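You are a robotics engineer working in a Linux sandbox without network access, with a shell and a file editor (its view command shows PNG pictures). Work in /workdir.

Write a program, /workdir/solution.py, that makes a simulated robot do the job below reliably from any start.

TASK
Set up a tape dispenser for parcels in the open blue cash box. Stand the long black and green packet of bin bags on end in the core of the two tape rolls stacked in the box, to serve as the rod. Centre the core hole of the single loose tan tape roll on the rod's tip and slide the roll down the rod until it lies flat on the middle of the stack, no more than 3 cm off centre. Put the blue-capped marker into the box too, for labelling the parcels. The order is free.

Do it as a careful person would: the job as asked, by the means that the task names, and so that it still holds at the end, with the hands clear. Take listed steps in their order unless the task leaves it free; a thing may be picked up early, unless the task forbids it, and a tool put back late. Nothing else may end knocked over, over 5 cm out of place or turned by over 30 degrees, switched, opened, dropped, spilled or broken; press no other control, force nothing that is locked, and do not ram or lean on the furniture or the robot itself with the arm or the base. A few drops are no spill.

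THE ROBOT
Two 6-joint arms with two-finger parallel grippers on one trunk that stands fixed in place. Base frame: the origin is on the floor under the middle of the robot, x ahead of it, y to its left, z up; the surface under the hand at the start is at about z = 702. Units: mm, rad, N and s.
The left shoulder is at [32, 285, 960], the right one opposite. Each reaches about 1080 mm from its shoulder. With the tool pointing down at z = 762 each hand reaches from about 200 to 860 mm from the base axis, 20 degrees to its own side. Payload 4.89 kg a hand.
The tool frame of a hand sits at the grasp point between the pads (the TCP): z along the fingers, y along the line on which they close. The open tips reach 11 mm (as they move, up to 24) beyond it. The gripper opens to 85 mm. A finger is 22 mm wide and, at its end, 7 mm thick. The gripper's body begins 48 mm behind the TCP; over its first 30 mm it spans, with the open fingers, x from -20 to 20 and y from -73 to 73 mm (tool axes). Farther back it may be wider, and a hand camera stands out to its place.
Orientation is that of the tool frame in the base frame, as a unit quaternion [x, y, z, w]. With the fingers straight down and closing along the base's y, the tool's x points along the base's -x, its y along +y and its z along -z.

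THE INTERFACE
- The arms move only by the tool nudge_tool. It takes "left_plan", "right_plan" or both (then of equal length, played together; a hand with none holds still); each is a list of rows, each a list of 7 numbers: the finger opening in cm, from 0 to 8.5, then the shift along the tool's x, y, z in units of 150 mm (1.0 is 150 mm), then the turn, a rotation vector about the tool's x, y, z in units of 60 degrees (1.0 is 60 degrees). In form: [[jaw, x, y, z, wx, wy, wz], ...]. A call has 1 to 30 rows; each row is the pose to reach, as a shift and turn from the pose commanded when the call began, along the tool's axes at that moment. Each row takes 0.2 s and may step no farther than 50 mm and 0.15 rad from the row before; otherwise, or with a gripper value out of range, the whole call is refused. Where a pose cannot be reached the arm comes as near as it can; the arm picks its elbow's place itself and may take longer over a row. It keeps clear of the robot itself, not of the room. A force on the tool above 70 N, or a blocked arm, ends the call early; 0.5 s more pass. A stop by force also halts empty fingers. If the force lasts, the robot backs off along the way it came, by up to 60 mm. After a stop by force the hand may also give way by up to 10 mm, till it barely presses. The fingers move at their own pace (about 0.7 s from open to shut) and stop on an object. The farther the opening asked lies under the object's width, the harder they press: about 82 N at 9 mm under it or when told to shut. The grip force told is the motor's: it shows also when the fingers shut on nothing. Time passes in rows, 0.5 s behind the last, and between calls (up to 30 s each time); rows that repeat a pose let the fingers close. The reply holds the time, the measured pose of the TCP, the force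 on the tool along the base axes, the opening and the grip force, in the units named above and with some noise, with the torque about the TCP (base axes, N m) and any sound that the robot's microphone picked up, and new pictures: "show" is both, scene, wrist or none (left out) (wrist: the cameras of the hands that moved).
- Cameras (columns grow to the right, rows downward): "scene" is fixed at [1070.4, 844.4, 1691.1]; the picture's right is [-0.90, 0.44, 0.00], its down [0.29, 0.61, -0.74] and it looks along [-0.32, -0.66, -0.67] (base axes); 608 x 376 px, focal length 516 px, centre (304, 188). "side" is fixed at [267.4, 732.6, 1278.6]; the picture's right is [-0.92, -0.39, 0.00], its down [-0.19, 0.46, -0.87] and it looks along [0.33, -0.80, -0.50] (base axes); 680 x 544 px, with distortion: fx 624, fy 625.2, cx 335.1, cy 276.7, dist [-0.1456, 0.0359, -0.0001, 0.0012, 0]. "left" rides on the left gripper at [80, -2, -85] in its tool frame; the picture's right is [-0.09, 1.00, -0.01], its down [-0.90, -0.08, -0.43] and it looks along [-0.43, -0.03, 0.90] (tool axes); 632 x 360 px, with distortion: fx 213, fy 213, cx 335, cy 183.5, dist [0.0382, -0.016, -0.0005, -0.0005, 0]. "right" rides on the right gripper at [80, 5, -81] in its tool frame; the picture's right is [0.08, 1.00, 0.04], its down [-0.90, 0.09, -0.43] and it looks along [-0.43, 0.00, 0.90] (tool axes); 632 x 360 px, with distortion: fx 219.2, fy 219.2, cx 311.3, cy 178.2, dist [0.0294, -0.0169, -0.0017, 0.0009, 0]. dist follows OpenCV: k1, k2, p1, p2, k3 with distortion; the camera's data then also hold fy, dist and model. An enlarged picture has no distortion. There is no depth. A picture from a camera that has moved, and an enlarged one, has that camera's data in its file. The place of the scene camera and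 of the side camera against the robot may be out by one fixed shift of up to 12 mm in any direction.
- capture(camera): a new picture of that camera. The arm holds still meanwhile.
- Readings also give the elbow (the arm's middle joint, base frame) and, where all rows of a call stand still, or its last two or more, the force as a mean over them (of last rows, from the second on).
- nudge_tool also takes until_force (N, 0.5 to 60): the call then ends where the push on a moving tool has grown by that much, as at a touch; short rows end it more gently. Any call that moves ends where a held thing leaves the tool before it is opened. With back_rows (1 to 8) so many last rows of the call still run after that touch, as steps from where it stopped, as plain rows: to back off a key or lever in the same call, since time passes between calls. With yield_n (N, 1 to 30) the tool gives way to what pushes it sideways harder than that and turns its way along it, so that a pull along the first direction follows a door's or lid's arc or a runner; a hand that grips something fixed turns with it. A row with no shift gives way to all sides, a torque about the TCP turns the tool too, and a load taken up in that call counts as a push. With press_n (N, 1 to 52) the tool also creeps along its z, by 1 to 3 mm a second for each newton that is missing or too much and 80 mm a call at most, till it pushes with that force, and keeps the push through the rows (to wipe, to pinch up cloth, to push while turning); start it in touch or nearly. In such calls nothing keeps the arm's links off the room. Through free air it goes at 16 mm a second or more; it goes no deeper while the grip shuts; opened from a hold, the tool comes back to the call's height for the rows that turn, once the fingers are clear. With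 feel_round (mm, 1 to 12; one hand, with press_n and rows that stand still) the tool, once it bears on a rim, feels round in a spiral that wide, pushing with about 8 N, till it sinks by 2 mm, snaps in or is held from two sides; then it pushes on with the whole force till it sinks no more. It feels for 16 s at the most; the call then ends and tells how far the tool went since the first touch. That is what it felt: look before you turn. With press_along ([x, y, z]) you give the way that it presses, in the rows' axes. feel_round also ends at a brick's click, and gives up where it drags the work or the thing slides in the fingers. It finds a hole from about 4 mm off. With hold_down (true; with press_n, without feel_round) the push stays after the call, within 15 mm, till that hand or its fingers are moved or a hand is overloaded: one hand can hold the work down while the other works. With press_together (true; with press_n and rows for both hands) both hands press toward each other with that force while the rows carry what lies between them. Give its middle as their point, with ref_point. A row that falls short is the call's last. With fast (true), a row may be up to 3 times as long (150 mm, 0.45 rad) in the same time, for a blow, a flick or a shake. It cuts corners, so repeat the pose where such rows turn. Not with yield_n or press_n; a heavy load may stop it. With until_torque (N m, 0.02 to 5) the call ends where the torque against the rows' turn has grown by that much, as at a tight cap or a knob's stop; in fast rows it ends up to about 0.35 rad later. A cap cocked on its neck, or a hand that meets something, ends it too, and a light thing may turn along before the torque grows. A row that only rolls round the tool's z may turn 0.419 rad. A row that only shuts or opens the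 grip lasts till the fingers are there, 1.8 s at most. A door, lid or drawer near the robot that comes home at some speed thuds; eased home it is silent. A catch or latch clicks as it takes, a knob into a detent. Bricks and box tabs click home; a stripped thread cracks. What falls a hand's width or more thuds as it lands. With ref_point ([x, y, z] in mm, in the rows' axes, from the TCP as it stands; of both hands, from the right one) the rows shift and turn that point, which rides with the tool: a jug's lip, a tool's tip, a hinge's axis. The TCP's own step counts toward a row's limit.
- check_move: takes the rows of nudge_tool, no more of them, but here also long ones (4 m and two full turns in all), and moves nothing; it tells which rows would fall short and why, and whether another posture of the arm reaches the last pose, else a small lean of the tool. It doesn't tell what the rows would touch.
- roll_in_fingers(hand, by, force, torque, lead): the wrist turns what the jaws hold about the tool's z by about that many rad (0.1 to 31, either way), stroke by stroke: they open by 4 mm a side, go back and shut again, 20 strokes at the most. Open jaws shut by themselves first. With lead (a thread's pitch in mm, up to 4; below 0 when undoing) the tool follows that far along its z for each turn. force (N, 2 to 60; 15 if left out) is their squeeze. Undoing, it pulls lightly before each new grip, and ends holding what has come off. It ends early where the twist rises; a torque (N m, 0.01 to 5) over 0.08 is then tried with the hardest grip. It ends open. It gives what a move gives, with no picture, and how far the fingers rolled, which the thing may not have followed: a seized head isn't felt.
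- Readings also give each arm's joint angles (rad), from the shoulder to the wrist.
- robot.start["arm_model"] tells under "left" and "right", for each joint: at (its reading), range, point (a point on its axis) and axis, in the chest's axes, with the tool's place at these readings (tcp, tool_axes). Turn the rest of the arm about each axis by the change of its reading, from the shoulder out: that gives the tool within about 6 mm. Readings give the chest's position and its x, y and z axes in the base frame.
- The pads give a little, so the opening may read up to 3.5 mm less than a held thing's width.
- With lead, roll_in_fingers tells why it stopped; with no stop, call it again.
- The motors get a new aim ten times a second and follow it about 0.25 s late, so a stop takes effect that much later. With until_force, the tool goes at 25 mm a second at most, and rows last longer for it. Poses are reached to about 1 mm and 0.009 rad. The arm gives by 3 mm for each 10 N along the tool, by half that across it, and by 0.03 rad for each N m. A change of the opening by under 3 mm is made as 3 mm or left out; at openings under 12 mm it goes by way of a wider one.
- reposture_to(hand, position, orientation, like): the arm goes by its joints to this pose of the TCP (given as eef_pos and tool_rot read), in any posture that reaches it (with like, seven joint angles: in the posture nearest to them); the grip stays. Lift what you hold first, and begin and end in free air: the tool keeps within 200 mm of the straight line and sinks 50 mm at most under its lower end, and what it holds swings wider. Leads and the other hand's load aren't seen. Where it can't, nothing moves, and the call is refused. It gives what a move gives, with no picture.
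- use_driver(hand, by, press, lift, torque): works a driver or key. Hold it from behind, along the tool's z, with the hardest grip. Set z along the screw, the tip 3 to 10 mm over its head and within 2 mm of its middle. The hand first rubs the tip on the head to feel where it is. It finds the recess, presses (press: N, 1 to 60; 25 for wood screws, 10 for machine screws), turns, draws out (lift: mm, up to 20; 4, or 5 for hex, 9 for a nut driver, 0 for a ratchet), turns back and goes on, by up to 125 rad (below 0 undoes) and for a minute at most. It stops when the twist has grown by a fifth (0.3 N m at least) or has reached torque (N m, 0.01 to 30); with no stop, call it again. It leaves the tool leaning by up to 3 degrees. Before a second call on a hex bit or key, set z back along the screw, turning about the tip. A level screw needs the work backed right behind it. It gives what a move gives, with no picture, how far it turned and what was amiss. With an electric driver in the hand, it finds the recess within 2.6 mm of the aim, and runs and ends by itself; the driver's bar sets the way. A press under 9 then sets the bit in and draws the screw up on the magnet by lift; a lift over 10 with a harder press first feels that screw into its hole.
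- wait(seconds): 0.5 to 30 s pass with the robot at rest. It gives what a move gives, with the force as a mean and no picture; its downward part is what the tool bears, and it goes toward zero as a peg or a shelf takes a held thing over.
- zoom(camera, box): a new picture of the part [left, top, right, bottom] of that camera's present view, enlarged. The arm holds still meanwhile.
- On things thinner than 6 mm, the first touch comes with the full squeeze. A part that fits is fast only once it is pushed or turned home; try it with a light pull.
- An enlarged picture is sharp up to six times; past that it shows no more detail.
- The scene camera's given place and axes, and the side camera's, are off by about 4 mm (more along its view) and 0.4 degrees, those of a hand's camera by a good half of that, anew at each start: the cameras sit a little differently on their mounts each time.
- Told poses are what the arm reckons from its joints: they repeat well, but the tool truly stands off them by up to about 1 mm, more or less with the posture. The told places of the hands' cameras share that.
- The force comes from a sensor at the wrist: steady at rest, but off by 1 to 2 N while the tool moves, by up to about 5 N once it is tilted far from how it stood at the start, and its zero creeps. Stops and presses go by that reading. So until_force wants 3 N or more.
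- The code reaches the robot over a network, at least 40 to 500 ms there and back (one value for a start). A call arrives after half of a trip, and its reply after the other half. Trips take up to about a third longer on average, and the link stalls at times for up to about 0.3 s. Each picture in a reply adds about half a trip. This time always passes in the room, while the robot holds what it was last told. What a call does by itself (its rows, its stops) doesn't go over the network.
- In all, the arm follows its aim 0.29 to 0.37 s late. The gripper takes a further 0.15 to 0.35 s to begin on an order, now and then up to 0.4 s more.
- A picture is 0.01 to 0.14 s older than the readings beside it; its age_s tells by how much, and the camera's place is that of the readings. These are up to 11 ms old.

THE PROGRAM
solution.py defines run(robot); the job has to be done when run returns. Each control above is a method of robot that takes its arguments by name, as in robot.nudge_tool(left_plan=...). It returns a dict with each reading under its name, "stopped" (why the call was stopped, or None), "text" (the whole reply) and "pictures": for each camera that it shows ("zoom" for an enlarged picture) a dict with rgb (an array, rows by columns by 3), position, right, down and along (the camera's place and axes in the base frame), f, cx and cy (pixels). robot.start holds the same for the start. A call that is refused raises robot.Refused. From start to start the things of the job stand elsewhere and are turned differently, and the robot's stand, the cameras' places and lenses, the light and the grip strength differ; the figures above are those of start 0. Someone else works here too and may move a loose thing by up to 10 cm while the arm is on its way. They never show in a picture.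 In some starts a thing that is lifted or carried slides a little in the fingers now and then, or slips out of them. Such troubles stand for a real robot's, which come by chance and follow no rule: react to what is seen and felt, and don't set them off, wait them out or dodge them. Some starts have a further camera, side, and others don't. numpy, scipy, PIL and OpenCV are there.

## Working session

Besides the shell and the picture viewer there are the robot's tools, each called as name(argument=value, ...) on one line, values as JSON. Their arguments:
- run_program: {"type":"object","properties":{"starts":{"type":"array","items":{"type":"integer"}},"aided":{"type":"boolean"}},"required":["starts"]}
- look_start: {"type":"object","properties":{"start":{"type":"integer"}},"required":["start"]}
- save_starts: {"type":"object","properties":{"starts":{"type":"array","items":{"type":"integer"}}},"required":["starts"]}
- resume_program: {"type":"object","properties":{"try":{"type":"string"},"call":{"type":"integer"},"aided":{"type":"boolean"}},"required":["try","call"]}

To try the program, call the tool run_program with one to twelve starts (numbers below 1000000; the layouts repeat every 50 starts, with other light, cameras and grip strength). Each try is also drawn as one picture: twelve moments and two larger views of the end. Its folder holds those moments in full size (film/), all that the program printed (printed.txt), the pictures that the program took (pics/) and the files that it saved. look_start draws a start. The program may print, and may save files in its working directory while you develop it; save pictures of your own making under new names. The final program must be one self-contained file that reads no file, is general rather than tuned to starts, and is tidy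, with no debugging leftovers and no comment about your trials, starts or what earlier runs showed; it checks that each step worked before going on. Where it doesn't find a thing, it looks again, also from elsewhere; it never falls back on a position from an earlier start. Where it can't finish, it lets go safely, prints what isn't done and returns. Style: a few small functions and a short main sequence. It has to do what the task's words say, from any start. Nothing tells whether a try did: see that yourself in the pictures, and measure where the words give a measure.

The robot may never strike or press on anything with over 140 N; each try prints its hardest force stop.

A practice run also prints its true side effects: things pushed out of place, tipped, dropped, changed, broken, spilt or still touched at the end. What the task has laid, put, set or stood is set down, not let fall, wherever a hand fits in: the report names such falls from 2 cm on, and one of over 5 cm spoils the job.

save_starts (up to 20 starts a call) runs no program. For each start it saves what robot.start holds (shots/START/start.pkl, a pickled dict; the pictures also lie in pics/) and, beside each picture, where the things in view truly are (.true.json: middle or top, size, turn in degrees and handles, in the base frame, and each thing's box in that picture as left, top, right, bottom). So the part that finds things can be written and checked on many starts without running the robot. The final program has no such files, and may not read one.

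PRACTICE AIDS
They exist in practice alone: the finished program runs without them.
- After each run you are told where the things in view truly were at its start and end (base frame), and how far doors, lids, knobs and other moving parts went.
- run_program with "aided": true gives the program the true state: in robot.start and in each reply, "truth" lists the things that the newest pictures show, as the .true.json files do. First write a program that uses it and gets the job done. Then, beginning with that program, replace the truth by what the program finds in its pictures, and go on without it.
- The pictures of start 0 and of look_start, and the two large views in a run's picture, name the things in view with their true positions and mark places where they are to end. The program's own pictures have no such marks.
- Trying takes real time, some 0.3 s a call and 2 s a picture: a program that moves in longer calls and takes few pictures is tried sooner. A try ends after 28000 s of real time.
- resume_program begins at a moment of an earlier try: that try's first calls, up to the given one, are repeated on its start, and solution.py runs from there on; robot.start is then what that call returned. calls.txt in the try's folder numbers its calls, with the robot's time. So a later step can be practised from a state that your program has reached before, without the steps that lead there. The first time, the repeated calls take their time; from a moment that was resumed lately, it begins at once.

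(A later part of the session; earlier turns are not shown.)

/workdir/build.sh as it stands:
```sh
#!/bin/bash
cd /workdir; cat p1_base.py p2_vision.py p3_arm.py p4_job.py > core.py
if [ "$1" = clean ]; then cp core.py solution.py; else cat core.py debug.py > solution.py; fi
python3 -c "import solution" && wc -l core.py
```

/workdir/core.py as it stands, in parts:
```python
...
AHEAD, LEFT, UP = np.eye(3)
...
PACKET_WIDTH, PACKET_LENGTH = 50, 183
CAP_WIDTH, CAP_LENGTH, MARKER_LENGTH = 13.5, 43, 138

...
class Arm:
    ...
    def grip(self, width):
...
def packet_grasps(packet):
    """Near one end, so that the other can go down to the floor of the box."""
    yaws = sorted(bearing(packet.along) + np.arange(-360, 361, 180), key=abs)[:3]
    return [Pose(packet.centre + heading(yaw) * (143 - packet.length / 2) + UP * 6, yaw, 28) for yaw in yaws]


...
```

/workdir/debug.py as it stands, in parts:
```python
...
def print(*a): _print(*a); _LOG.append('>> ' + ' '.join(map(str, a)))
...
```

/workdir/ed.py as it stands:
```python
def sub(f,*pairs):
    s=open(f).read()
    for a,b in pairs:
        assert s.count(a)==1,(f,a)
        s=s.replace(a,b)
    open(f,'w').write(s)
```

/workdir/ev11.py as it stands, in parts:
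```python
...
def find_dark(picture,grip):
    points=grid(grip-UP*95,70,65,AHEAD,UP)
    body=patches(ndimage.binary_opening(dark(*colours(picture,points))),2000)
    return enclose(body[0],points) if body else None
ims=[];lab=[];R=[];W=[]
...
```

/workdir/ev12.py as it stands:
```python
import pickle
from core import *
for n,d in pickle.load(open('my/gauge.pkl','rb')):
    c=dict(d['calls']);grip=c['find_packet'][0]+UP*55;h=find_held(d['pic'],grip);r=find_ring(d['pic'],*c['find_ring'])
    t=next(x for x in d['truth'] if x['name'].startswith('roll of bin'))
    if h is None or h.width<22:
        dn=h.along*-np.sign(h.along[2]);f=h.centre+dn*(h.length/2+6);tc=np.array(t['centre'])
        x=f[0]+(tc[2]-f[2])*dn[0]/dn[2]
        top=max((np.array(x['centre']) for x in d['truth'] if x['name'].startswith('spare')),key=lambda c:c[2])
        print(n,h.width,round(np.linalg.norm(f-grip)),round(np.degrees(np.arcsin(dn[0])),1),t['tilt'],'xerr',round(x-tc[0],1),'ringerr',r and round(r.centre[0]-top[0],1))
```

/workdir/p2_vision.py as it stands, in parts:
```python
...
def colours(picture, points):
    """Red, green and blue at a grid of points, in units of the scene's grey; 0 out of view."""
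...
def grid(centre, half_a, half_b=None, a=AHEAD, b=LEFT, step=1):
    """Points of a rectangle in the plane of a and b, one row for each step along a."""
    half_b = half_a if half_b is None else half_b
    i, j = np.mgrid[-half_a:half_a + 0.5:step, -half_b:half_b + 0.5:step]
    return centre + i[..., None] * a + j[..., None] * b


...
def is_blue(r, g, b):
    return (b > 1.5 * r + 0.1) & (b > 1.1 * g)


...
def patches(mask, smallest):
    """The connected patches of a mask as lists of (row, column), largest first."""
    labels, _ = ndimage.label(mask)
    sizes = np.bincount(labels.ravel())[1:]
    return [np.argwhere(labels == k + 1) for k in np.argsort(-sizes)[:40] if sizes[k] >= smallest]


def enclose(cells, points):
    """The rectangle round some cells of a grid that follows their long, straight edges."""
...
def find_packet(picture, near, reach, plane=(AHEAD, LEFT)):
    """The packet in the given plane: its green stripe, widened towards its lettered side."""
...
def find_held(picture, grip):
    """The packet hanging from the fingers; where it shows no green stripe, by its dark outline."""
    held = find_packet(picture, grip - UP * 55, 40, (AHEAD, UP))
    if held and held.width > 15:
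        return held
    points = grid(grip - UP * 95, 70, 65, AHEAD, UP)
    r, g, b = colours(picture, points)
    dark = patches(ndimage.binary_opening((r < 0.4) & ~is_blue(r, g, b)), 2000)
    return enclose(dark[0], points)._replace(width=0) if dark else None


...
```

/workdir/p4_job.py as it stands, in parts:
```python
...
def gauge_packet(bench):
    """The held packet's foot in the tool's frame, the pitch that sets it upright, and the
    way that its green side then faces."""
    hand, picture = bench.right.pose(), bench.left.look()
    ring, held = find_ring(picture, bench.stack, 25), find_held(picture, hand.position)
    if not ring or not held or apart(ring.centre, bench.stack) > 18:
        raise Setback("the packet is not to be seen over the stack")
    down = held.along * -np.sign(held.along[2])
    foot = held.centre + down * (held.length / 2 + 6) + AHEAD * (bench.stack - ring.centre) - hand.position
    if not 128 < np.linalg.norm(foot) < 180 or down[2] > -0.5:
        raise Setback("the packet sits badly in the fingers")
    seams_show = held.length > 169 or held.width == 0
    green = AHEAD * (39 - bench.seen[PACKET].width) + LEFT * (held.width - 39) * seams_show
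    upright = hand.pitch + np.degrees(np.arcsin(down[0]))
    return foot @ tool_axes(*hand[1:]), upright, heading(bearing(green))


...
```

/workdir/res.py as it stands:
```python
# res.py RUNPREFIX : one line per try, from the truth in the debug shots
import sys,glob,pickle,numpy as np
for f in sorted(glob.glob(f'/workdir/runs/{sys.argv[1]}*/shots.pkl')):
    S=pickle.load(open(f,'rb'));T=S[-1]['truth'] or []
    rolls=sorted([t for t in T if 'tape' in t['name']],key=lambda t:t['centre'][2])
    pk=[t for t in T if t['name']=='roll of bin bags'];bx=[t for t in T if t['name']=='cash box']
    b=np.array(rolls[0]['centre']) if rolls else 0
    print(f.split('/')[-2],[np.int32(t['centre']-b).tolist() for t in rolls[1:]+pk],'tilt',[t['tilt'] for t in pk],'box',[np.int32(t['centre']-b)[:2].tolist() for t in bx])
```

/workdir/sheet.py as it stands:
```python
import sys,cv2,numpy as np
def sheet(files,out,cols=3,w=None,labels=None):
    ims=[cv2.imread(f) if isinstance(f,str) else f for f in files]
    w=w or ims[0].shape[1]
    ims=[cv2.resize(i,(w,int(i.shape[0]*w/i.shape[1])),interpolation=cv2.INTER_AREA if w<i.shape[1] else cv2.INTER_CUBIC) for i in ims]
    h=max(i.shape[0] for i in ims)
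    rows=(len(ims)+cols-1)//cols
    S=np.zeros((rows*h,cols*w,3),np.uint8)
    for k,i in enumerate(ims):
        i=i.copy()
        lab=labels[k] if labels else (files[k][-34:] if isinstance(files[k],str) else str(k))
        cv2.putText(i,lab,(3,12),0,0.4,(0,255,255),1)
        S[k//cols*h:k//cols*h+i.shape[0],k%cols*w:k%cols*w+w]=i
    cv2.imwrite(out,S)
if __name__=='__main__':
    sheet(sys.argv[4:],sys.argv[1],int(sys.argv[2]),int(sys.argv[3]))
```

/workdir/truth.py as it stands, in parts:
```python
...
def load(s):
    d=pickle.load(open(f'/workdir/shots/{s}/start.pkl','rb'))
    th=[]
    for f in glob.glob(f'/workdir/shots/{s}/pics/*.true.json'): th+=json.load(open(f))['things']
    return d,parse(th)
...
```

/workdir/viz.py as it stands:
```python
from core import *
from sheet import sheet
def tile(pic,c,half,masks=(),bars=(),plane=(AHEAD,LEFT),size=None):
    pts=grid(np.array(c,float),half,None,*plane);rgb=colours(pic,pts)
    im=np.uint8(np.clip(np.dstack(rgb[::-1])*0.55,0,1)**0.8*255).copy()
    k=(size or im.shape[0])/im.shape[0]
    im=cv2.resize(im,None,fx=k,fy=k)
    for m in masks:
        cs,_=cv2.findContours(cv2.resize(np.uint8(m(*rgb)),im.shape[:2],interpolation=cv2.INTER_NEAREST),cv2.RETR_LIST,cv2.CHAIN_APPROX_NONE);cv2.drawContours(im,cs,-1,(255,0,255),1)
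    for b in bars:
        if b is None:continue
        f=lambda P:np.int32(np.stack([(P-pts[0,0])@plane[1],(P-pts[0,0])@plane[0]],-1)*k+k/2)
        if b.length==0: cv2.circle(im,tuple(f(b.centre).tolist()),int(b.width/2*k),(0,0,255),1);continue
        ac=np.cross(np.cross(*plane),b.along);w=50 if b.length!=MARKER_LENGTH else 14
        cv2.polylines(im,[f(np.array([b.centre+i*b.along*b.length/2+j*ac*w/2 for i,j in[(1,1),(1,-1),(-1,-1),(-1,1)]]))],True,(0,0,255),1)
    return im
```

run_program(starts=[69,70,71,72,73,74,75,76,77,78], aided=true)

```text
start 69: the program ran to its end; ended at 277 s after 158 calls; force stops 0; side effects: none; picture: runs/028_start69/film.png
truly, at the start (base frame, mm): roll of bin bags middle [741.0, -51.0, 717.0], turned 160.0 degrees; cash box middle [675.0, 209.0, 718.0], turned -83.0 degrees; spare roll of tape middle [702.0, -217.0, 721.0], turned -28.0 degrees; spare roll of tape middle [684.0, 210.0, 781.0], turned 97.0 degrees; marker pen middle [652.0, 381.0, 698.0], turned -40.0 degrees; cash box's key middle [599.0, 193.0, 723.0], turned to -0.0 degrees (shut 0.0, open 90.0); marker's cap middle [609.0, 415.0, 699.0], turned -40.0 degrees; roll of packing tape middle [683.0, 210.0, 723.0], turned 97.0 degrees; stapler arm middle [595.0, 508.0, 732.0], turned to -0.0 degrees (shut 0.0, open 9.0); cash box's lid middle [798.0, 224.0, 819.0], turned to 105.0 degrees (shut 0.0, open 105.0); stapler middle [595.0, 507.0, 707.0], turned 130.0 degrees
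truly, at the end (base frame, mm): roll of bin bags middle [693.0, 212.0, 786.0], turned 178.0 degrees; cash box middle [675.0, 209.0, 718.0], turned -83.0 degrees; spare roll of tape middle [689.0, 213.0, 839.0], turned -26.0 degrees; spare roll of tape middle [688.0, 211.0, 781.0], turned 98.0 degrees; marker pen middle [673.0, 276.0, 701.0], turned 96.0 degrees; cash box's lid middle [798.0, 224.0, 819.0], turned to 105.0 degrees (shut 0.0, open 105.0); roll of packing tape middle [684.0, 210.0, 723.0], turned 97.0 degrees; cash box's key middle [599.0, 193.0, 723.0], turned to -0.0 degrees (shut 0.0, open 90.0); marker's cap middle [619.0, 270.0, 701.0], turned 96.0 degrees; stapler arm middle [595.0, 508.0, 732.0], turned to -0.0 degrees (shut 0.0, open 9.0); stapler middle [595.0, 507.0, 707.0], turned 130.0 degrees
truly, parts that move: cash box's key turns from 0 (shut) to 90 (open) degrees: -0 at the start, -0 to -0 on the way, -0 at the end; stapler arm turns from 0 (shut) to 9 (open) degrees: -0 at the start, -0 to -0 on the way, -0 at the end; cash box's lid turns from 0 (shut) to 105 (open) degrees: 105 at the start, 105 to 105 on the way, 105 at the end
Setback: the marker had to be brought into the open first

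start 70: the program ran to its end; ended at 247 s after 129 calls; force stops 0; side effects: none; picture: runs/028_start70/film.png
truly, at the start (base frame, mm): roll of bin bags middle [559.0, -80.0, 732.0], turned 1.0 degrees; cash box middle [637.0, 93.0, 734.0], turned -97.0 degrees; spare roll of tape middle [700.0, -560.0, 735.0], turned 174.0 degrees; spare roll of tape middle [646.0, 92.0, 796.0], turned 83.0 degrees; marker pen middle [661.0, 272.0, 712.0], turned -53.0 degrees; cash box's key middle [556.0, 96.0, 738.0], turned to -0.0 degrees (shut 0.0, open 90.0); cash box's lid middle [766.0, 78.0, 839.0], turned to 105.0 degrees (shut 0.0, open 105.0); roll of packing tape middle [646.0, 92.0, 738.0], turned 83.0 degrees; marker's cap middle [626.0, 317.0, 713.0], turned -53.0 degrees; stapler arm middle [618.0, 450.0, 749.0], turned to -0.0 degrees (shut 0.0, open 9.0)
truly, at the end (base frame, mm): roll of bin bags middle [657.0, 91.0, 804.0], turned -172.0 degrees; cash box middle [637.0, 93.0, 734.0], turned -97.0 degrees; spare roll of tape middle [654.0, 89.0, 854.0], turned 169.0 degrees; spare roll of tape middle [649.0, 91.0, 796.0], turned 83.0 degrees; marker pen middle [651.0, 152.0, 715.0], turned -96.0 degrees; cash box's lid middle [766.0, 78.0, 839.0], turned to 105.0 degrees (shut 0.0, open 105.0); roll of packing tape middle [646.0, 92.0, 738.0], turned 83.0 degrees; cash box's key middle [556.0, 96.0, 738.0], turned to -0.0 degrees (shut 0.0, open 90.0); marker's cap middle [595.0, 159.0, 715.0], turned -96.0 degrees; striped scarf middle [1002.0, -316.0, 851.0], its own corners [[843.0, -302.0, 825.0], [939.0, -170.0, 815.0], [939.0, -168.0, 831.0], [839.0, -301.0, 846.0]], 26% lying open; folded pyjama trousers middle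 [984.0, -333.0, 810.0]; clear plastic bag middle [1009.0, -342.0, 797.0]; folded vest middle [1011.0, -336.0, 836.0]; folded joggers middle [993.0, -331.0, 781.0]; stapler arm middle [618.0, 450.0, 749.0], turned to -0.0 degrees (shut 0.0, open 9.0)
truly, parts that move: cash box's key turns from 0 (shut) to 90 (open) degrees: -0 at the start, -0 to -0 on the way, -0 at the end; cash box's lid turns from 0 (shut) to 105 (open) degrees: 105 at the start, 105 to 105 on the way, 105 at the end; stapler arm turns from 0 (shut) to 9 (open) degrees: -0 at the start, -0 to -0 on the way, -0 at the end

start 71: the program ran to its end; ended at 261 s after 132 calls; force stops 0; side effects: none; picture: runs/028_start71/film.png
truly, at the start (base frame, mm): roll of bin bags middle [710.0, -267.0, 733.0], turned 178.0 degrees; cash box middle [673.0, 208.0, 735.0], turned -85.0 degrees; spare roll of tape middle [807.0, -445.0, 737.0], turned -110.0 degrees; spare roll of tape middle [681.0, 209.0, 798.0], turned 95.0 degrees; marker pen middle [655.0, 382.0, 715.0], turned -41.0 degrees; cash box's lid middle [796.0, 219.0, 835.0], turned to 105.0 degrees (shut 0.0, open 105.0); roll of packing tape middle [681.0, 209.0, 740.0], turned 95.0 degrees; cash box's key middle [596.0, 195.0, 739.0], turned to -0.0 degrees (shut 0.0, open 90.0); marker's cap middle [614.0, 417.0, 715.0], turned -41.0 degrees; stapler arm middle [613.0, 517.0, 747.0], turned to -0.0 degrees (shut 0.0, open 9.0); stapler middle [614.0, 518.0, 723.0], turned -159.0 degrees
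truly, at the end (base frame, mm): roll of bin bags middle [693.0, 207.0, 802.0], turned 178.0 degrees; cash box middle [673.0, 208.0, 735.0], turned -85.0 degrees; spare roll of tape middle [691.0, 205.0, 856.0], turned -112.0 degrees; spare roll of tape middle [686.0, 209.0, 798.0], turned 95.0 degrees; marker pen middle [671.0, 270.0, 717.0], turned -85.0 degrees; cash box's lid middle [796.0, 219.0, 835.0], turned to 105.0 degrees (shut 0.0, open 105.0); roll of packing tape middle [681.0, 209.0, 740.0], turned 95.0 degrees; cash box's key middle [596.0, 195.0, 739.0], turned to -0.0 degrees (shut 0.0, open 90.0); marker's cap middle [617.0, 265.0, 718.0], turned -84.0 degrees; stapler arm middle [613.0, 517.0, 747.0], turned to -0.0 degrees (shut 0.0, open 9.0); stapler middle [614.0, 518.0, 723.0], turned -159.0 degrees
truly, parts that move: cash box's lid turns from 0 (shut) to 105 (open) degrees: 105 at the start, 105 to 105 on the way, 105 at the end; cash box's key turns from 0 (shut) to 90 (open) degrees: -0 at the start, -0 to -0 on the way, -0 at the end; stapler arm turns from 0 (shut) to 9 (open) degrees: -0 at the start, -0 to -0 on the way, -0 at the end

start 72: the program ran to its end; ended at 387 s after 223 calls; force stops 0; side effects: none; picture: runs/028_start72/film.png
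truly, at the start (base frame, mm): roll of bin bags middle [783.0, -198.0, 723.0], turned -99.0 degrees; cash box middle [714.0, 137.0, 725.0], turned -87.0 degrees; spare roll of tape middle [688.0, -441.0, 728.0], turned -5.0 degrees; spare roll of tape middle [722.0, 138.0, 789.0], turned 93.0 degrees; marker pen middle [704.0, 313.0, 705.0], turned -176.0 degrees; cash box's key middle [639.0, 128.0, 729.0], turned to -0.0 degrees (shut 0.0, open 90.0); stapler arm middle [646.0, 448.0, 738.0], turned to -0.0 degrees (shut 0.0, open 9.0); roll of packing tape middle [722.0, 138.0, 731.0], turned 93.0 degrees; cash box's lid middle [834.0, 143.0, 823.0], turned to 105.0 degrees (shut 0.0, open 105.0); stapler middle [647.0, 449.0, 714.0], turned -124.0 degrees; marker's cap middle [701.0, 366.0, 705.0], turned -176.0 degrees
truly, at the end (base frame, mm): roll of bin bags middle [735.0, 139.0, 790.0], turned 1.0 degrees; cash box middle [714.0, 137.0, 725.0], turned -87.0 degrees; spare roll of tape middle [730.0, 138.0, 847.0], turned 11.0 degrees; spare roll of tape middle [727.0, 137.0, 789.0], turned 93.0 degrees; marker pen middle [709.0, 201.0, 708.0], turned -87.0 degrees; cash box's lid middle [834.0, 143.0, 823.0], turned to 105.0 degrees (shut 0.0, open 105.0); roll of packing tape middle [722.0, 138.0, 731.0], turned 93.0 degrees; cash box's key middle [639.0, 128.0, 729.0], turned to -0.0 degrees (shut 0.0, open 90.0); marker's cap middle [656.0, 200.0, 708.0], turned -87.0 degrees; stapler arm middle [646.0, 448.0, 738.0], turned to -0.0 degrees (shut 0.0, open 9.0); stapler middle [647.0, 449.0, 714.0], turned -124.0 degrees
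truly, parts that move: cash box's key turns from 0 (shut) to 90 (open) degrees: -0 at the start, -0 to -0 on the way, -0 at the end; stapler arm turns from 0 (shut) to 9 (open) degrees: -0 at the start, -0 to -0 on the way, -0 at the end; cash box's lid turns from 0 (shut) to 105 (open) degrees: 105 at the start, 105 to 105 on the way, 105 at the end
Setback: the load slipped out of the fingers
Setback: the load slipped out of the fingers
Setback: the load slipped out of the fingers

start 73: the program ran to its end; ended at 355 s after 187 calls; force stops 0; side effects: none; picture: runs/028_start73/film.png
truly, at the start (base frame, mm): roll of bin bags middle [595.0, -167.0, 716.0], turned 174.0 degrees; cash box middle [680.0, 35.0, 717.0], turned -96.0 degrees; spare roll of tape middle [628.0, -408.0, 720.0], turned 112.0 degrees; spare roll of tape middle [688.0, 34.0, 781.0], turned 84.0 degrees; marker pen middle [698.0, 209.0, 697.0], turned -53.0 degrees; cash box's lid middle [802.0, 21.0, 817.0], turned to 105.0 degrees (shut 0.0, open 105.0); marker's cap middle [664.0, 251.0, 698.0], turned -53.0 degrees; stapler arm middle [684.0, 349.0, 733.0], turned to -0.0 degrees (shut 0.0, open 9.0); cash box's key middle [603.0, 37.0, 722.0], turned to -0.0 degrees (shut 0.0, open 90.0); roll of packing tape middle [688.0, 34.0, 723.0], turned 84.0 degrees; stapler middle [685.0, 349.0, 707.0], turned 178.0 degrees; striped scarf middle [1042.0, -380.0, 836.0], its own corners [[882.0, -366.0, 810.0], [978.0, -234.0, 801.0], [977.0, -232.0, 816.0], [878.0, -365.0, 832.0]], 26% lying open; folded pyjama trousers middle [1023.0, -397.0, 796.0]
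truly, at the end (base frame, mm): roll of bin bags middle [692.0, 23.0, 784.0], turned 124.0 degrees; cash box middle [680.0, 35.0, 717.0], turned -96.0 degrees; spare roll of tape middle [687.0, 21.0, 839.0], turned 123.0 degrees; spare roll of tape middle [689.0, 31.0, 781.0], turned 83.0 degrees; marker pen middle [688.0, 96.0, 700.0], turned -96.0 degrees; cash box's lid middle [802.0, 21.0, 817.0], turned to 105.0 degrees (shut 0.0, open 105.0); roll of packing tape middle [688.0, 34.0, 723.0], turned 84.0 degrees; cash box's key middle [603.0, 37.0, 722.0], turned to -0.0 degrees (shut 0.0, open 90.0); marker's cap middle [635.0, 103.0, 700.0], turned -96.0 degrees; stapler arm middle [684.0, 349.0, 733.0], turned to -0.0 degrees (shut 0.0, open 9.0); striped scarf middle [1042.0, -380.0, 836.0], its own corners [[882.0, -366.0, 810.0], [978.0, -234.0, 801.0], [977.0, -232.0, 816.0], [878.0, -365.0, 831.0]], 26% lying open; folded pyjama trousers middle [1023.0, -397.0, 796.0]; stapler middle [685.0, 349.0, 707.0], turned 178.0 degrees; clear plastic bag middle [1048.0, -405.0, 779.0]; folded joggers middle [1032.0, -395.0, 766.0]
truly, parts that move: cash box's lid turns from 0 (shut) to 105 (open) degrees: 105 at the start, 105 to 105 on the way, 105 at the end; stapler arm turns from 0 (shut) to 9 (open) degrees: -0 at the start, -0 to -0 on the way, -0 at the end; cash box's key turns from 0 (shut) to 90 (open) degrees: -0 at the start, -0 to -0 on the way, -0 at the end
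Setback: the load slipped out of the fingers
Setback: the load slipped out of the fingers

start 74: the program ran to its end; ended at 303 s after 176 calls; force stops 0; side effects: none; picture: runs/028_start74/film.png
truly, at the start (base frame, mm): roll of bin bags middle [551.0, -83.0, 731.0], turned -30.0 degrees; cash box middle [643.0, 122.0, 733.0], turned -92.0 degrees; spare roll of tape middle [580.0, -296.0, 735.0], turned 62.0 degrees; spare roll of tape middle [652.0, 122.0, 795.0], turned 88.0 degrees; marker pen middle [645.0, 296.0, 712.0], turned -46.0 degrees; cash box's lid middle [768.0, 118.0, 835.0], turned to 105.0 degrees (shut 0.0, open 105.0); roll of packing tape middle [652.0, 122.0, 737.0], turned 88.0 degrees; cash box's key middle [565.0, 118.0, 737.0], turned to -0.0 degrees (shut 0.0, open 90.0); marker's cap middle [607.0, 336.0, 713.0], turned -46.0 degrees; stapler arm middle [618.0, 444.0, 745.0], turned to -0.0 degrees (shut 0.0, open 9.0); stapler middle [619.0, 444.0, 721.0], turned 169.0 degrees
truly, at the end (base frame, mm): roll of bin bags middle [663.0, 122.0, 801.0], turned 1.0 degrees; cash box middle [643.0, 122.0, 733.0], turned -92.0 degrees; spare roll of tape middle [657.0, 122.0, 853.0], turned 50.0 degrees; spare roll of tape middle [655.0, 121.0, 795.0], turned 88.0 degrees; marker pen middle [648.0, 184.0, 715.0], turned -92.0 degrees; cash box's lid middle [768.0, 118.0, 835.0], turned to 105.0 degrees (shut 0.0, open 105.0); roll of packing tape middle [652.0, 122.0, 737.0], turned 88.0 degrees; cash box's key middle [565.0, 118.0, 737.0], turned to -0.0 degrees (shut 0.0, open 90.0); marker's cap middle [593.0, 187.0, 715.0], turned -92.0 degrees; stapler arm middle [618.0, 444.0, 745.0], turned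 to -0.0 degrees (shut 0.0, open 9.0); stapler middle [619.0, 444.0, 721.0], turned 169.0 degrees
truly, parts that move: cash box's lid turns from 0 (shut) to 105 (open) degrees: 105 at the start, 105 to 105 on the way, 105 at the end; cash box's key turns from 0 (shut) to 90 (open) degrees: -0 at the start, -0 to -0 on the way, -0 at the end; stapler arm turns from 0 (shut) to 9 (open) degrees: -0 at the start, -0 to -0 on the way, -0 at the end
Setback: the load slipped out of the fingers
Setback: the load slipped out of the fingers

start 75: the program ran to its end; ended at 215 s after 130 calls; force stops 0; side effects: none; picture: runs/028_start75/film.png
truly, at the start (base frame, mm): roll of bin bags middle [640.0, -139.0, 717.0], turned 13.0 degrees; cash box middle [689.0, 121.0, 719.0], turned -91.0 degrees; spare roll of tape middle [719.0, -289.0, 721.0], turned 6.0 degrees; spare roll of tape middle [698.0, 121.0, 782.0], turned 89.0 degrees; marker pen middle [690.0, 296.0, 699.0], turned -47.0 degrees; marker's cap middle [652.0, 334.0, 699.0], turned -47.0 degrees; stapler arm middle [658.0, 432.0, 733.0], turned to -0.0 degrees (shut 0.0, open 9.0); cash box's key middle [612.0, 115.0, 723.0], turned to -0.0 degrees (shut 0.0, open 90.0); cash box's lid middle [812.0, 120.0, 819.0], turned to 105.0 degrees (shut 0.0, open 105.0); roll of packing tape middle [698.0, 121.0, 724.0], turned 89.0 degrees; stapler middle [660.0, 432.0, 708.0], turned 176.0 degrees
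truly, at the end (base frame, mm): roll of bin bags middle [707.0, 120.0, 785.0], turned 2.0 degrees; cash box middle [689.0, 121.0, 719.0], turned -91.0 degrees; spare roll of tape middle [704.0, 120.0, 840.0], turned 7.0 degrees; spare roll of tape middle [700.0, 121.0, 782.0], turned 90.0 degrees; marker pen middle [692.0, 183.0, 701.0], turned -90.0 degrees; cash box's lid middle [812.0, 120.0, 819.0], turned to 105.0 degrees (shut 0.0, open 105.0); roll of packing tape middle [698.0, 121.0, 724.0], turned 89.0 degrees; cash box's key middle [612.0, 115.0, 723.0], turned to -0.0 degrees (shut 0.0, open 90.0); marker's cap middle [638.0, 184.0, 701.0], turned -90.0 degrees; stapler arm middle [658.0, 432.0, 733.0], turned to -0.0 degrees (shut 0.0, open 9.0); stapler middle [660.0, 432.0, 708.0], turned 176.0 degrees
truly, parts that move: stapler arm turns from 0 (shut) to 9 (open) degrees: -0 at the start, -0 to -0 on the way, -0 at the end; cash box's key turns from 0 (shut) to 90 (open) degrees: -0 at the start, -0 to -0 on the way, -0 at the end; cash box's lid turns from 0 (shut) to 105 (open) degrees: 105 at the start, 105 to 105 on the way, 105 at the end

start 76: the program ran to its end; ended at 290 s after 160 calls; force stops 0; side effects: none; picture: runs/028_start76/film.png
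truly, at the start (base frame, mm): roll of bin bags middle [788.0, -71.0, 735.0], turned -92.0 degrees; cash box middle [666.0, 76.0, 737.0], turned -93.0 degrees; spare roll of tape middle [682.0, -531.0, 738.0], turned -80.0 degrees; spare roll of tape middle [675.0, 75.0, 799.0], turned 87.0 degrees; marker pen middle [671.0, 248.0, 716.0], turned -48.0 degrees; stapler arm middle [635.0, 372.0, 753.0], turned to -0.0 degrees (shut 0.0, open 9.0); cash box's lid middle [794.0, 69.0, 841.0], turned to 105.0 degrees (shut 0.0, open 105.0); marker's cap middle [634.0, 290.0, 717.0], turned -48.0 degrees; stapler middle [636.0, 373.0, 726.0], turned -157.0 degrees; cash box's key middle [586.0, 73.0, 741.0], turned to -0.0 degrees (shut 0.0, open 90.0); roll of packing tape middle [675.0, 75.0, 741.0], turned 87.0 degrees; striped scarf middle [1052.0, -317.0, 855.0], its own corners [[892.0, -313.0, 829.0], [979.0, -175.0, 819.0], [979.0, -173.0, 835.0], [887.0, -312.0, 850.0]], 26% lying open
truly, at the end (base frame, mm): roll of bin bags middle [684.0, 76.0, 806.0], turned -177.0 degrees; cash box middle [666.0, 76.0, 737.0], turned -93.0 degrees; spare roll of tape middle [681.0, 75.0, 857.0], turned -78.0 degrees; spare roll of tape middle [678.0, 74.0, 799.0], turned 87.0 degrees; marker pen middle [675.0, 137.0, 719.0], turned -93.0 degrees; cash box's lid middle [794.0, 69.0, 841.0], turned to 105.0 degrees (shut 0.0, open 105.0); roll of packing tape middle [675.0, 75.0, 741.0], turned 87.0 degrees; cash box's key middle [586.0, 73.0, 741.0], turned to -0.0 degrees (shut 0.0, open 90.0); marker's cap middle [619.0, 141.0, 719.0], turned -93.0 degrees; stapler arm middle [635.0, 372.0, 753.0], turned to -0.0 degrees (shut 0.0, open 9.0); stapler middle [636.0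, 373.0, 726.0], turned -157.0 degrees; striped scarf middle [1052.0, -317.0, 855.0], its own corners [[892.0, -313.0, 829.0], [979.0, -175.0, 819.0], [979.0, -173.0, 835.0], [887.0, -312.0, 850.0]], 26% lying open
truly, parts that move: stapler arm turns from 0 (shut) to 9 (open) degrees: -0 at the start, -0 to -0 on the way, -0 at the end; cash box's lid turns from 0 (shut) to 105 (open) degrees: 105 at the start, 105 to 105 on the way, 105 at the end; cash box's key turns from 0 (shut) to 90 (open) degrees: -0 at the start, -0 to -0 on the way, -0 at the end
Setback: the packet had to be brought into the open first

start 77: the program ran to its end; ended at 210 s after 138 calls; force stops 0; side effects: none; picture: runs/028_start77/film.png
truly, at the start (base frame, mm): roll of bin bags middle [834.0, -70.0, 734.0], turned -57.0 degrees; cash box middle [684.0, 258.0, 735.0], turned -84.0 degrees; spare roll of tape middle [665.0, -192.0, 737.0], turned -112.0 degrees; spare roll of tape middle [692.0, 258.0, 798.0], turned 96.0 degrees; marker pen middle [664.0, 431.0, 715.0], turned -39.0 degrees; marker's cap middle [622.0, 465.0, 715.0], turned -39.0 degrees; stapler arm middle [593.0, 585.0, 751.0], turned to -0.0 degrees (shut 0.0, open 9.0); cash box's key middle [608.0, 243.0, 739.0], turned to -0.0 degrees (shut 0.0, open 90.0); stapler middle [594.0, 586.0, 725.0], turned -157.0 degrees; roll of packing tape middle [692.0, 258.0, 740.0], turned 96.0 degrees; cash box's lid middle [806.0, 270.0, 835.0], turned to 105.0 degrees (shut 0.0, open 105.0)
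truly, at the end (base frame, mm): roll of bin bags middle [703.0, 257.0, 802.0], turned 1.0 degrees; cash box middle [684.0, 258.0, 735.0], turned -84.0 degrees; spare roll of tape middle [701.0, 262.0, 856.0], turned -106.0 degrees; spare roll of tape middle [696.0, 259.0, 798.0], turned 96.0 degrees; marker pen middle [683.0, 326.0, 718.0], turned 95.0 degrees; cash box's lid middle [806.0, 270.0, 835.0], turned to 105.0 degrees (shut 0.0, open 105.0); roll of packing tape middle [692.0, 259.0, 740.0], turned 96.0 degrees; cash box's key middle [608.0, 243.0, 739.0], turned to -0.0 degrees (shut 0.0, open 90.0); marker's cap middle [629.0, 321.0, 718.0], turned 94.0 degrees; stapler arm middle [593.0, 585.0, 751.0], turned to -0.0 degrees (shut 0.0, open 9.0)
truly, parts that move: stapler arm turns from 0 (shut) to 9 (open) degrees: -0 at the start, -0 to -0 on the way, -0 at the end; cash box's key turns from 0 (shut) to 90 (open) degrees: -0 at the start, -0 to -0 on the way, -0 at the end; cash box's lid turns from 0 (shut) to 105 (open) degrees: 105 at the start, 105 to 105 on the way, 105 at the end

start 78: the program ran to its end; ended at 245 s after 130 calls; force stops 0; side effects: none; picture: runs/028_start78/film.png
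truly, at the start (base frame, mm): roll of bin bags middle [728.0, -79.0, 731.0], turned 149.0 degrees; cash box middle [647.0, 168.0, 733.0], turned -85.0 degrees; spare roll of tape middle [679.0, -459.0, 734.0], turned 116.0 degrees; spare roll of tape middle [656.0, 169.0, 795.0], turned 95.0 degrees; marker pen middle [635.0, 349.0, 712.0], turned -41.0 degrees; cash box's lid middle [775.0, 179.0, 838.0], turned to 105.0 degrees (shut 0.0, open 105.0); roll of packing tape middle [655.0, 169.0, 737.0], turned 95.0 degrees; cash box's key middle [567.0, 155.0, 737.0], turned to -0.0 degrees (shut 0.0, open 90.0); marker's cap middle [592.0, 385.0, 712.0], turned -41.0 degrees; stapler arm middle [593.0, 499.0, 747.0], turned to -0.0 degrees (shut 0.0, open 9.0); stapler middle [595.0, 500.0, 721.0], turned -164.0 degrees
truly, at the end (base frame, mm): roll of bin bags middle [666.0, 166.0, 803.0], turned 178.0 degrees; cash box middle [647.0, 168.0, 733.0], turned -85.0 degrees; spare roll of tape middle [662.0, 165.0, 853.0], turned 115.0 degrees; spare roll of tape middle [660.0, 168.0, 795.0], turned 94.0 degrees; marker pen middle [649.0, 229.0, 715.0], turned -85.0 degrees; cash box's lid middle [775.0, 179.0, 838.0], turned to 105.0 degrees (shut 0.0, open 105.0); roll of packing tape middle [656.0, 169.0, 737.0], turned 95.0 degrees; cash box's key middle [567.0, 155.0, 737.0], turned to -0.0 degrees (shut 0.0, open 90.0); marker's cap middle [592.0, 225.0, 715.0], turned -85.0 degrees; stapler arm middle [593.0, 499.0, 747.0], turned to -0.0 degrees (shut 0.0, open 9.0)
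truly, parts that move: cash box's lid turns from 0 (shut) to 105 (open) degrees: 105 at the start, 105 to 105 on the way, 105 at the end; cash box's key turns from 0 (shut) to 90 (open) degrees: -0 at the start, -0 to -0 on the way, -0 at the end; stapler arm turns from 0 (shut) to 9 (open) degrees: -0 at the start, -0 to -0 on the way, -0 at the end
```

```bash
cd /workdir; cp core.py core_028.py; python3 res.py 028; sed -i 's/    if h is None or h.width<22:/    if h is None: print(n,None,t["tilt"]);continue\n    if h.width<22:/' ev12.py; python3 ev12.py
```

```text
028_start69 [[4, 1, 58], [5, 3, 116], [9, 2, 63]] tilt [85] box [[-9, -1]]
028_start70 [[3, -1, 58], [8, -3, 116], [11, -1, 66]] tilt [85] box [[-9, 1]]
028_start71 [[5, 0, 58], [10, -4, 116], [12, -2, 62]] tilt [83] box [[-8, -1]]
028_start72 [[5, -1, 58], [8, 0, 116], [13, 1, 59]] tilt [84] box [[-8, -1]]
028_start73 [[1, -3, 58], [-1, -13, 116], [4, -11, 61]] tilt [85] box [[-8, 1]]
028_start74 [[3, -1, 58], [5, 0, 116], [11, 0, 64]] tilt [85] box [[-9, 0]]
028_start75 [[2, 0, 58], [6, -1, 116], [9, -1, 61]] tilt [84] box [[-9, 0]]
028_start76 [[3, -1, 58], [6, 0, 116], [9, 1, 65]] tilt [84] box [[-9, 1]]
028_start77 [[4, 0, 58], [9, 3, 116], [11, -2, 62]] tilt [84] box [[-8, -1]]
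028_start78 [[4, -1, 58], [6, -4, 116], [10, -3, 66]] tilt [85] box [[-9, -1]]
014_start13 15.190091412247767 142 -0.7 90 xerr -1.3 ringerr -1.8
014_start19 0 158 -0.1 92 xerr 4.2 ringerr -2.4
014_start19 0 157 7.2 94 xerr -5.1 ringerr -2.4
014_start19 0 165 7.3 93 xerr 1.4 ringerr -2.5
014_start19 None 107
014_start19 0 161 0.4 87 xerr -5.0 ringerr -2.4
015_start18 0 154 1.9 92 xerr -3.7 ringerr -3.7
017_start26 0 137 5.4 89 xerr -2.6 ringerr -1.9
026_start52 None 101
026_start52 None 105
026_start52 None 87
026_start52 None 105
026_start52 None 109
027_start60 0 147 1.9 92 xerr 1.9 ringerr -1.9
027_start60 0 147 1.3 91 xerr 0.5 ringerr -2.1
```

```bash
cd /workdir && cat > ev13.py <<'E'
import pickle
from viz import *
ims=[];lab=[]
def dark(r,g,b): return (r<0.4)&~is_blue(r,g,b)
for n,d in pickle.load(open('my/gauge.pkl','rb')):
    c=dict(d['calls']);grip=c['find_packet'][0]+UP*55;h=find_held(d['pic'],grip)
    if h is None or h.width<15:
        ims.append(tile(d['pic'],grip-UP*75,100,[],[h],(AHEAD,UP),180));lab.append(n[4:])
sheet(ims,'my/show.png',7,labels=lab)
E
python3 ev13.py
```

```text
(no output)
```

View /workdir/my/show.png

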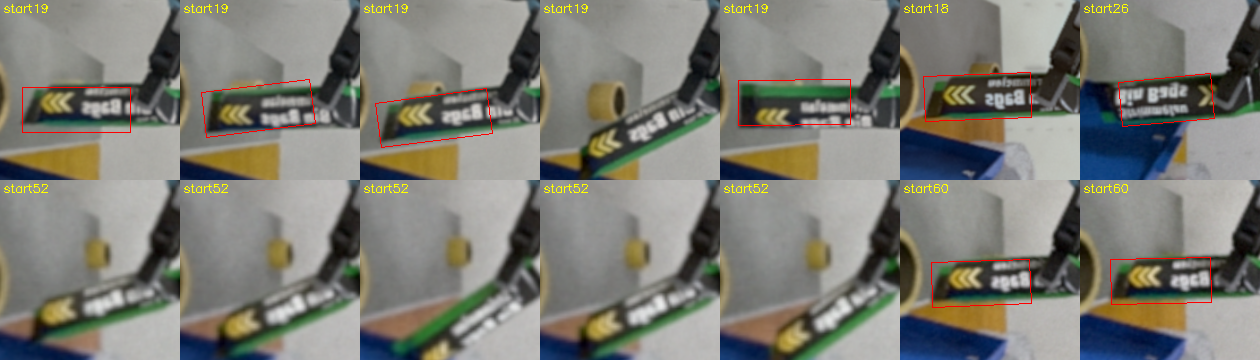

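```bash
cd /workdir && python3 - <<'E'
from ed import sub
sub('p2_vision.py',
('''    points = grid(grip - UP * 95, 70, 65, AHEAD, UP)
    r, g, b = colours(picture, points)
    dark = patches(ndimage.binary_opening((r < 0.4) & ~is_blue(r, g, b)), 2000)
    return enclose(dark[0], points)._replace(width=0) if dark else None
''','''    points = grid(grip - UP * 90, 130, 85, AHEAD, UP)
    r, g, b = colours(picture, points)
    dark = ndimage.binary_closing(ndimage.binary_opening((r < 0.45) & ~is_blue(r, g, b)), iterations=12)
    body = patches(dark & (points[..., 2] < grip[2] - 30), 2000)
    return enclose(body[0], points)._replace(width=0) if body else held
'''))
E
./build.sh; python3 ev13.py; python3 ev12.py
```

```text
792 core.py
014_start13 15.190091412247767 142 -0.7 90 xerr -1.3 ringerr -1.8
014_start19 0 158 0.5 92 xerr -1.6 ringerr -2.4
014_start19 0 156 3.2 94 xerr -0.2 ringerr -2.4
014_start19 0 165 7.5 93 xerr -1.5 ringerr -2.5
014_start19 0 191 26.7 107 xerr 0.8 ringerr -2.2
014_start19 0 170 -0.7 87 xerr -4.1 ringerr -2.4
015_start18 0 170 1.8 92 xerr -4.3 ringerr -3.7
017_start26 0 169 3.4 89 xerr -2.3 ringerr -1.9
026_start52 0 187 14.2 101 xerr 14.8 ringerr -0.1
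026_start52 0 187 24.2 105 xerr 5.9 ringerr 0.0
026_start52 0 181 32.9 87 xerr -15.8 ringerr -0.2
026_start52 0 187 26.9 105 xerr 3.1 ringerr 0.1
026_start52 0 187 30.1 109 xerr 13.1 ringerr 0.5
027_start60 0 147 2.4 92 xerr -1.7 ringerr -1.9
027_start60 0 147 1.4 91 xerr -2.4 ringerr -2.1
```

View /workdir/my/show.png

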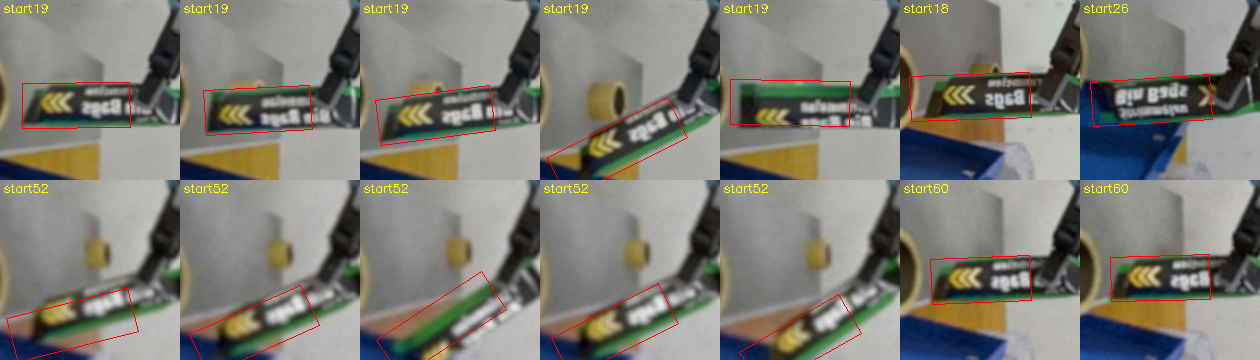

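```bash
cd /workdir && python3 - <<'E'
from ed import sub
sub('p2_vision.py',
('''    dark = ndimage.binary_closing(ndimage.binary_opening((r < 0.45) & ~is_blue(r, g, b)), iterations=12)
    body = patches(dark & (points[..., 2] < grip[2] - 30), 2000)
''','''    dark = (r < 0.45) & ~is_blue(r, g, b) & (np.linalg.norm(points - grip, axis=2) < GRIP_TO_FOOT)
    dark = ndimage.binary_closing(ndimage.binary_opening(dark), iterations=12)
    body = patches(dark & (points[..., 2] < grip[2] - 30), 2000)
'''))
sub('p1_base.py',('CAP_WIDTH, CAP_LENGTH, MARKER_LENGTH = 13.5, 43, 138','GRIP_TO_FOOT = 143     # how far from its lower end the packet is held\nCAP_WIDTH, MARKER_LENGTH = 13.5, 138'))
sub('p4_job.py',('(143 - packet','(GRIP_TO_FOOT - packet'))
E
./build.sh; cat > ev12.py <<'E'
import pickle
from core import *
for n,d in pickle.load(open('my/gauge.pkl','rb')):
    c=dict(d['calls']);grip=c['find_packet'][0]+UP*55;g=find_packet(d['pic'],*c['find_packet'])
    if g and g.width>20:continue
    tc=np.array(next(x for x in d['truth'] if x['name'].startswith('roll of bin'))['centre'])
    s=f"{n} true~{np.degrees(np.arctan2(tc[0]-grip[0]-6,grip[2]-tc[2])):.0f}"
    for h in g,find_held(d['pic'],grip):
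        if not h: s+=' | None';continue
        dn=h.along*-np.sign(h.along[2]);f=h.centre+dn*(h.length/2+6)
        s+=f" | w{h.width:.0f} l{h.length:.0f} foot{np.linalg.norm(f-grip):.0f} a{np.degrees(np.arcsin(dn[0])):.1f} xerr {f[0]+(tc[2]-f[2])*dn[0]/dn[2]-tc[0]:.1f}"
    print(s)
E
python3 ev12.py
```

```text
794 core.py
014_start13 true~4 | w15 l171 foot142 a-0.7 xerr -1.3 | w15 l171 foot142 a-0.7 xerr -1.3
014_start19 true~13 | w10 l104 foot80 a26.0 xerr 4.7 | w0 l112 foot149 a1.3 xerr -1.8
014_start19 true~15 | w6 l171 foot147 a2.1 xerr 2.7 | w0 l112 foot150 a3.4 xerr -0.4
014_start19 true~19 | w6 l127 foot105 a25.1 xerr -4.6 | w0 l113 foot150 a8.5 xerr -1.8
014_start19 true~38 | w9 l167 foot148 a28.0 xerr -4.7 | w0 l111 foot150 a29.7 xerr -6.2
014_start19 true~13 | w13 l183 foot160 a-0.5 xerr 1.8 | w0 l112 foot149 a-0.0 xerr -4.5
015_start18 true~5 | w5 l174 foot143 a1.6 xerr -5.8 | w0 l113 foot149 a2.0 xerr -4.3
017_start26 true~6 | w5 l85 foot64 a6.8 xerr -2.8 | w0 l114 foot149 a4.8 xerr -2.6
026_start52 true~30 | w10 l161 foot142 a18.1 xerr -3.3 | w0 l105 foot153 a16.8 xerr 12.9
026_start52 true~36 | w10 l162 foot146 a26.0 xerr -3.8 | w10 l162 foot146 a26.0 xerr -3.8
026_start52 true~45 | w14 l180 foot167 a34.1 xerr 3.1 | w0 l109 foot149 a33.6 xerr -12.9
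026_start52 true~37 | w10 l163 foot147 a27.4 xerr -3.9 | w10 l163 foot147 a27.4 xerr -3.9
026_start52 true~40 | w13 l166 foot148 a35.6 xerr 4.5 | w13 l166 foot148 a35.6 xerr 4.5
027_start60 true~6 | w8 l118 foot84 a22.5 xerr -1.2 | w0 l111 foot147 a2.4 xerr -1.7
027_start60 true~6 | w10 l111 foot77 a23.8 xerr 1.2 | w0 l111 foot147 a1.3 xerr -2.4
```

```bash
cd /workdir && python3 - <<'E'
from ed import sub
sub('p2_vision.py',('if held and held.width > 15:','if held and held.length > 140:'),('if body else held','if body else None'))
sub('p4_job.py',('held.width == 0','held.width < 15'))
E
./build.sh; python3 ev12.py | cut -d'|' -f1,3
```

```text
794 core.py
014_start13 true~4 | w15 l171 foot142 a-0.7 xerr -1.3
014_start19 true~13 | w0 l112 foot149 a1.3 xerr -1.8
014_start19 true~15 | w6 l171 foot147 a2.1 xerr 2.7
014_start19 true~19 | w0 l113 foot150 a8.5 xerr -1.8
014_start19 true~38 | w9 l167 foot148 a28.0 xerr -4.7
014_start19 true~13 | w13 l183 foot160 a-0.5 xerr 1.8
015_start18 true~5 | w5 l174 foot143 a1.6 xerr -5.8
017_start26 true~6 | w0 l114 foot149 a4.8 xerr -2.6
026_start52 true~30 | w10 l161 foot142 a18.1 xerr -3.3
026_start52 true~36 | w10 l162 foot146 a26.0 xerr -3.8
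026_start52 true~45 | w14 l180 foot167 a34.1 xerr 3.1
026_start52 true~37 | w10 l163 foot147 a27.4 xerr -3.9
026_start52 true~40 | w13 l166 foot148 a35.6 xerr 4.5
027_start60 true~6 | w0 l111 foot147 a2.4 xerr -1.7
027_start60 true~6 | w0 l111 foot147 a1.3 xerr -2.4
```

```bash
cd /workdir && awk 'length>105{print FILENAME":"FNR": "length": "$0}' p*.py; python3 -m pyflakes core.py 2>&1 | head
```

```text
p2_vision.py:171: 106:     return Bar(high - along * PACKET_LENGTH / 4, along, PACKET_LENGTH) if 17 < slope(along) < 60 else None
p2_vision.py:211: 110:     return ring if ring and is_blue(*colours(picture, grid(ring.centre - UP * 65, 90))).mean() > 0.2 else None
p3_arm.py:35: 109:             turned = Rotation.from_matrix(back @ tool_axes(*(now[1:] + part * turn))).as_rotvec(degrees=True)
p4_job.py:30: 118:     return [Pose(packet.centre + heading(yaw) * (GRIP_TO_FOOT - packet.length / 2) + UP * 6, yaw, 28) for yaw in yaws]
p4_job.py:121: 108:             failed = any(apart(grasp.position, old.position) < 6 and np.allclose(grasp[1:], old[1:], atol=8)
p4_job.py:167: 107:         shift = max(bar.across * 55, bar.across * -55, key=lambda shift: gap(footprint(bar) + shift, tops))
p4_job.py:288: 107:     foot = held.centre + down * (held.length / 2 + 6) + AHEAD * (bench.stack - ring.centre) - hand.position
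p4_job.py:335: 117:     grasp = bench.choose(arm, ROLL, [roll_grasp(roll.centre, p, yaw) for p in (pitch, 25) for yaw in yaws], ROLL.jaw)
python3.13: No module named pyflakes
```

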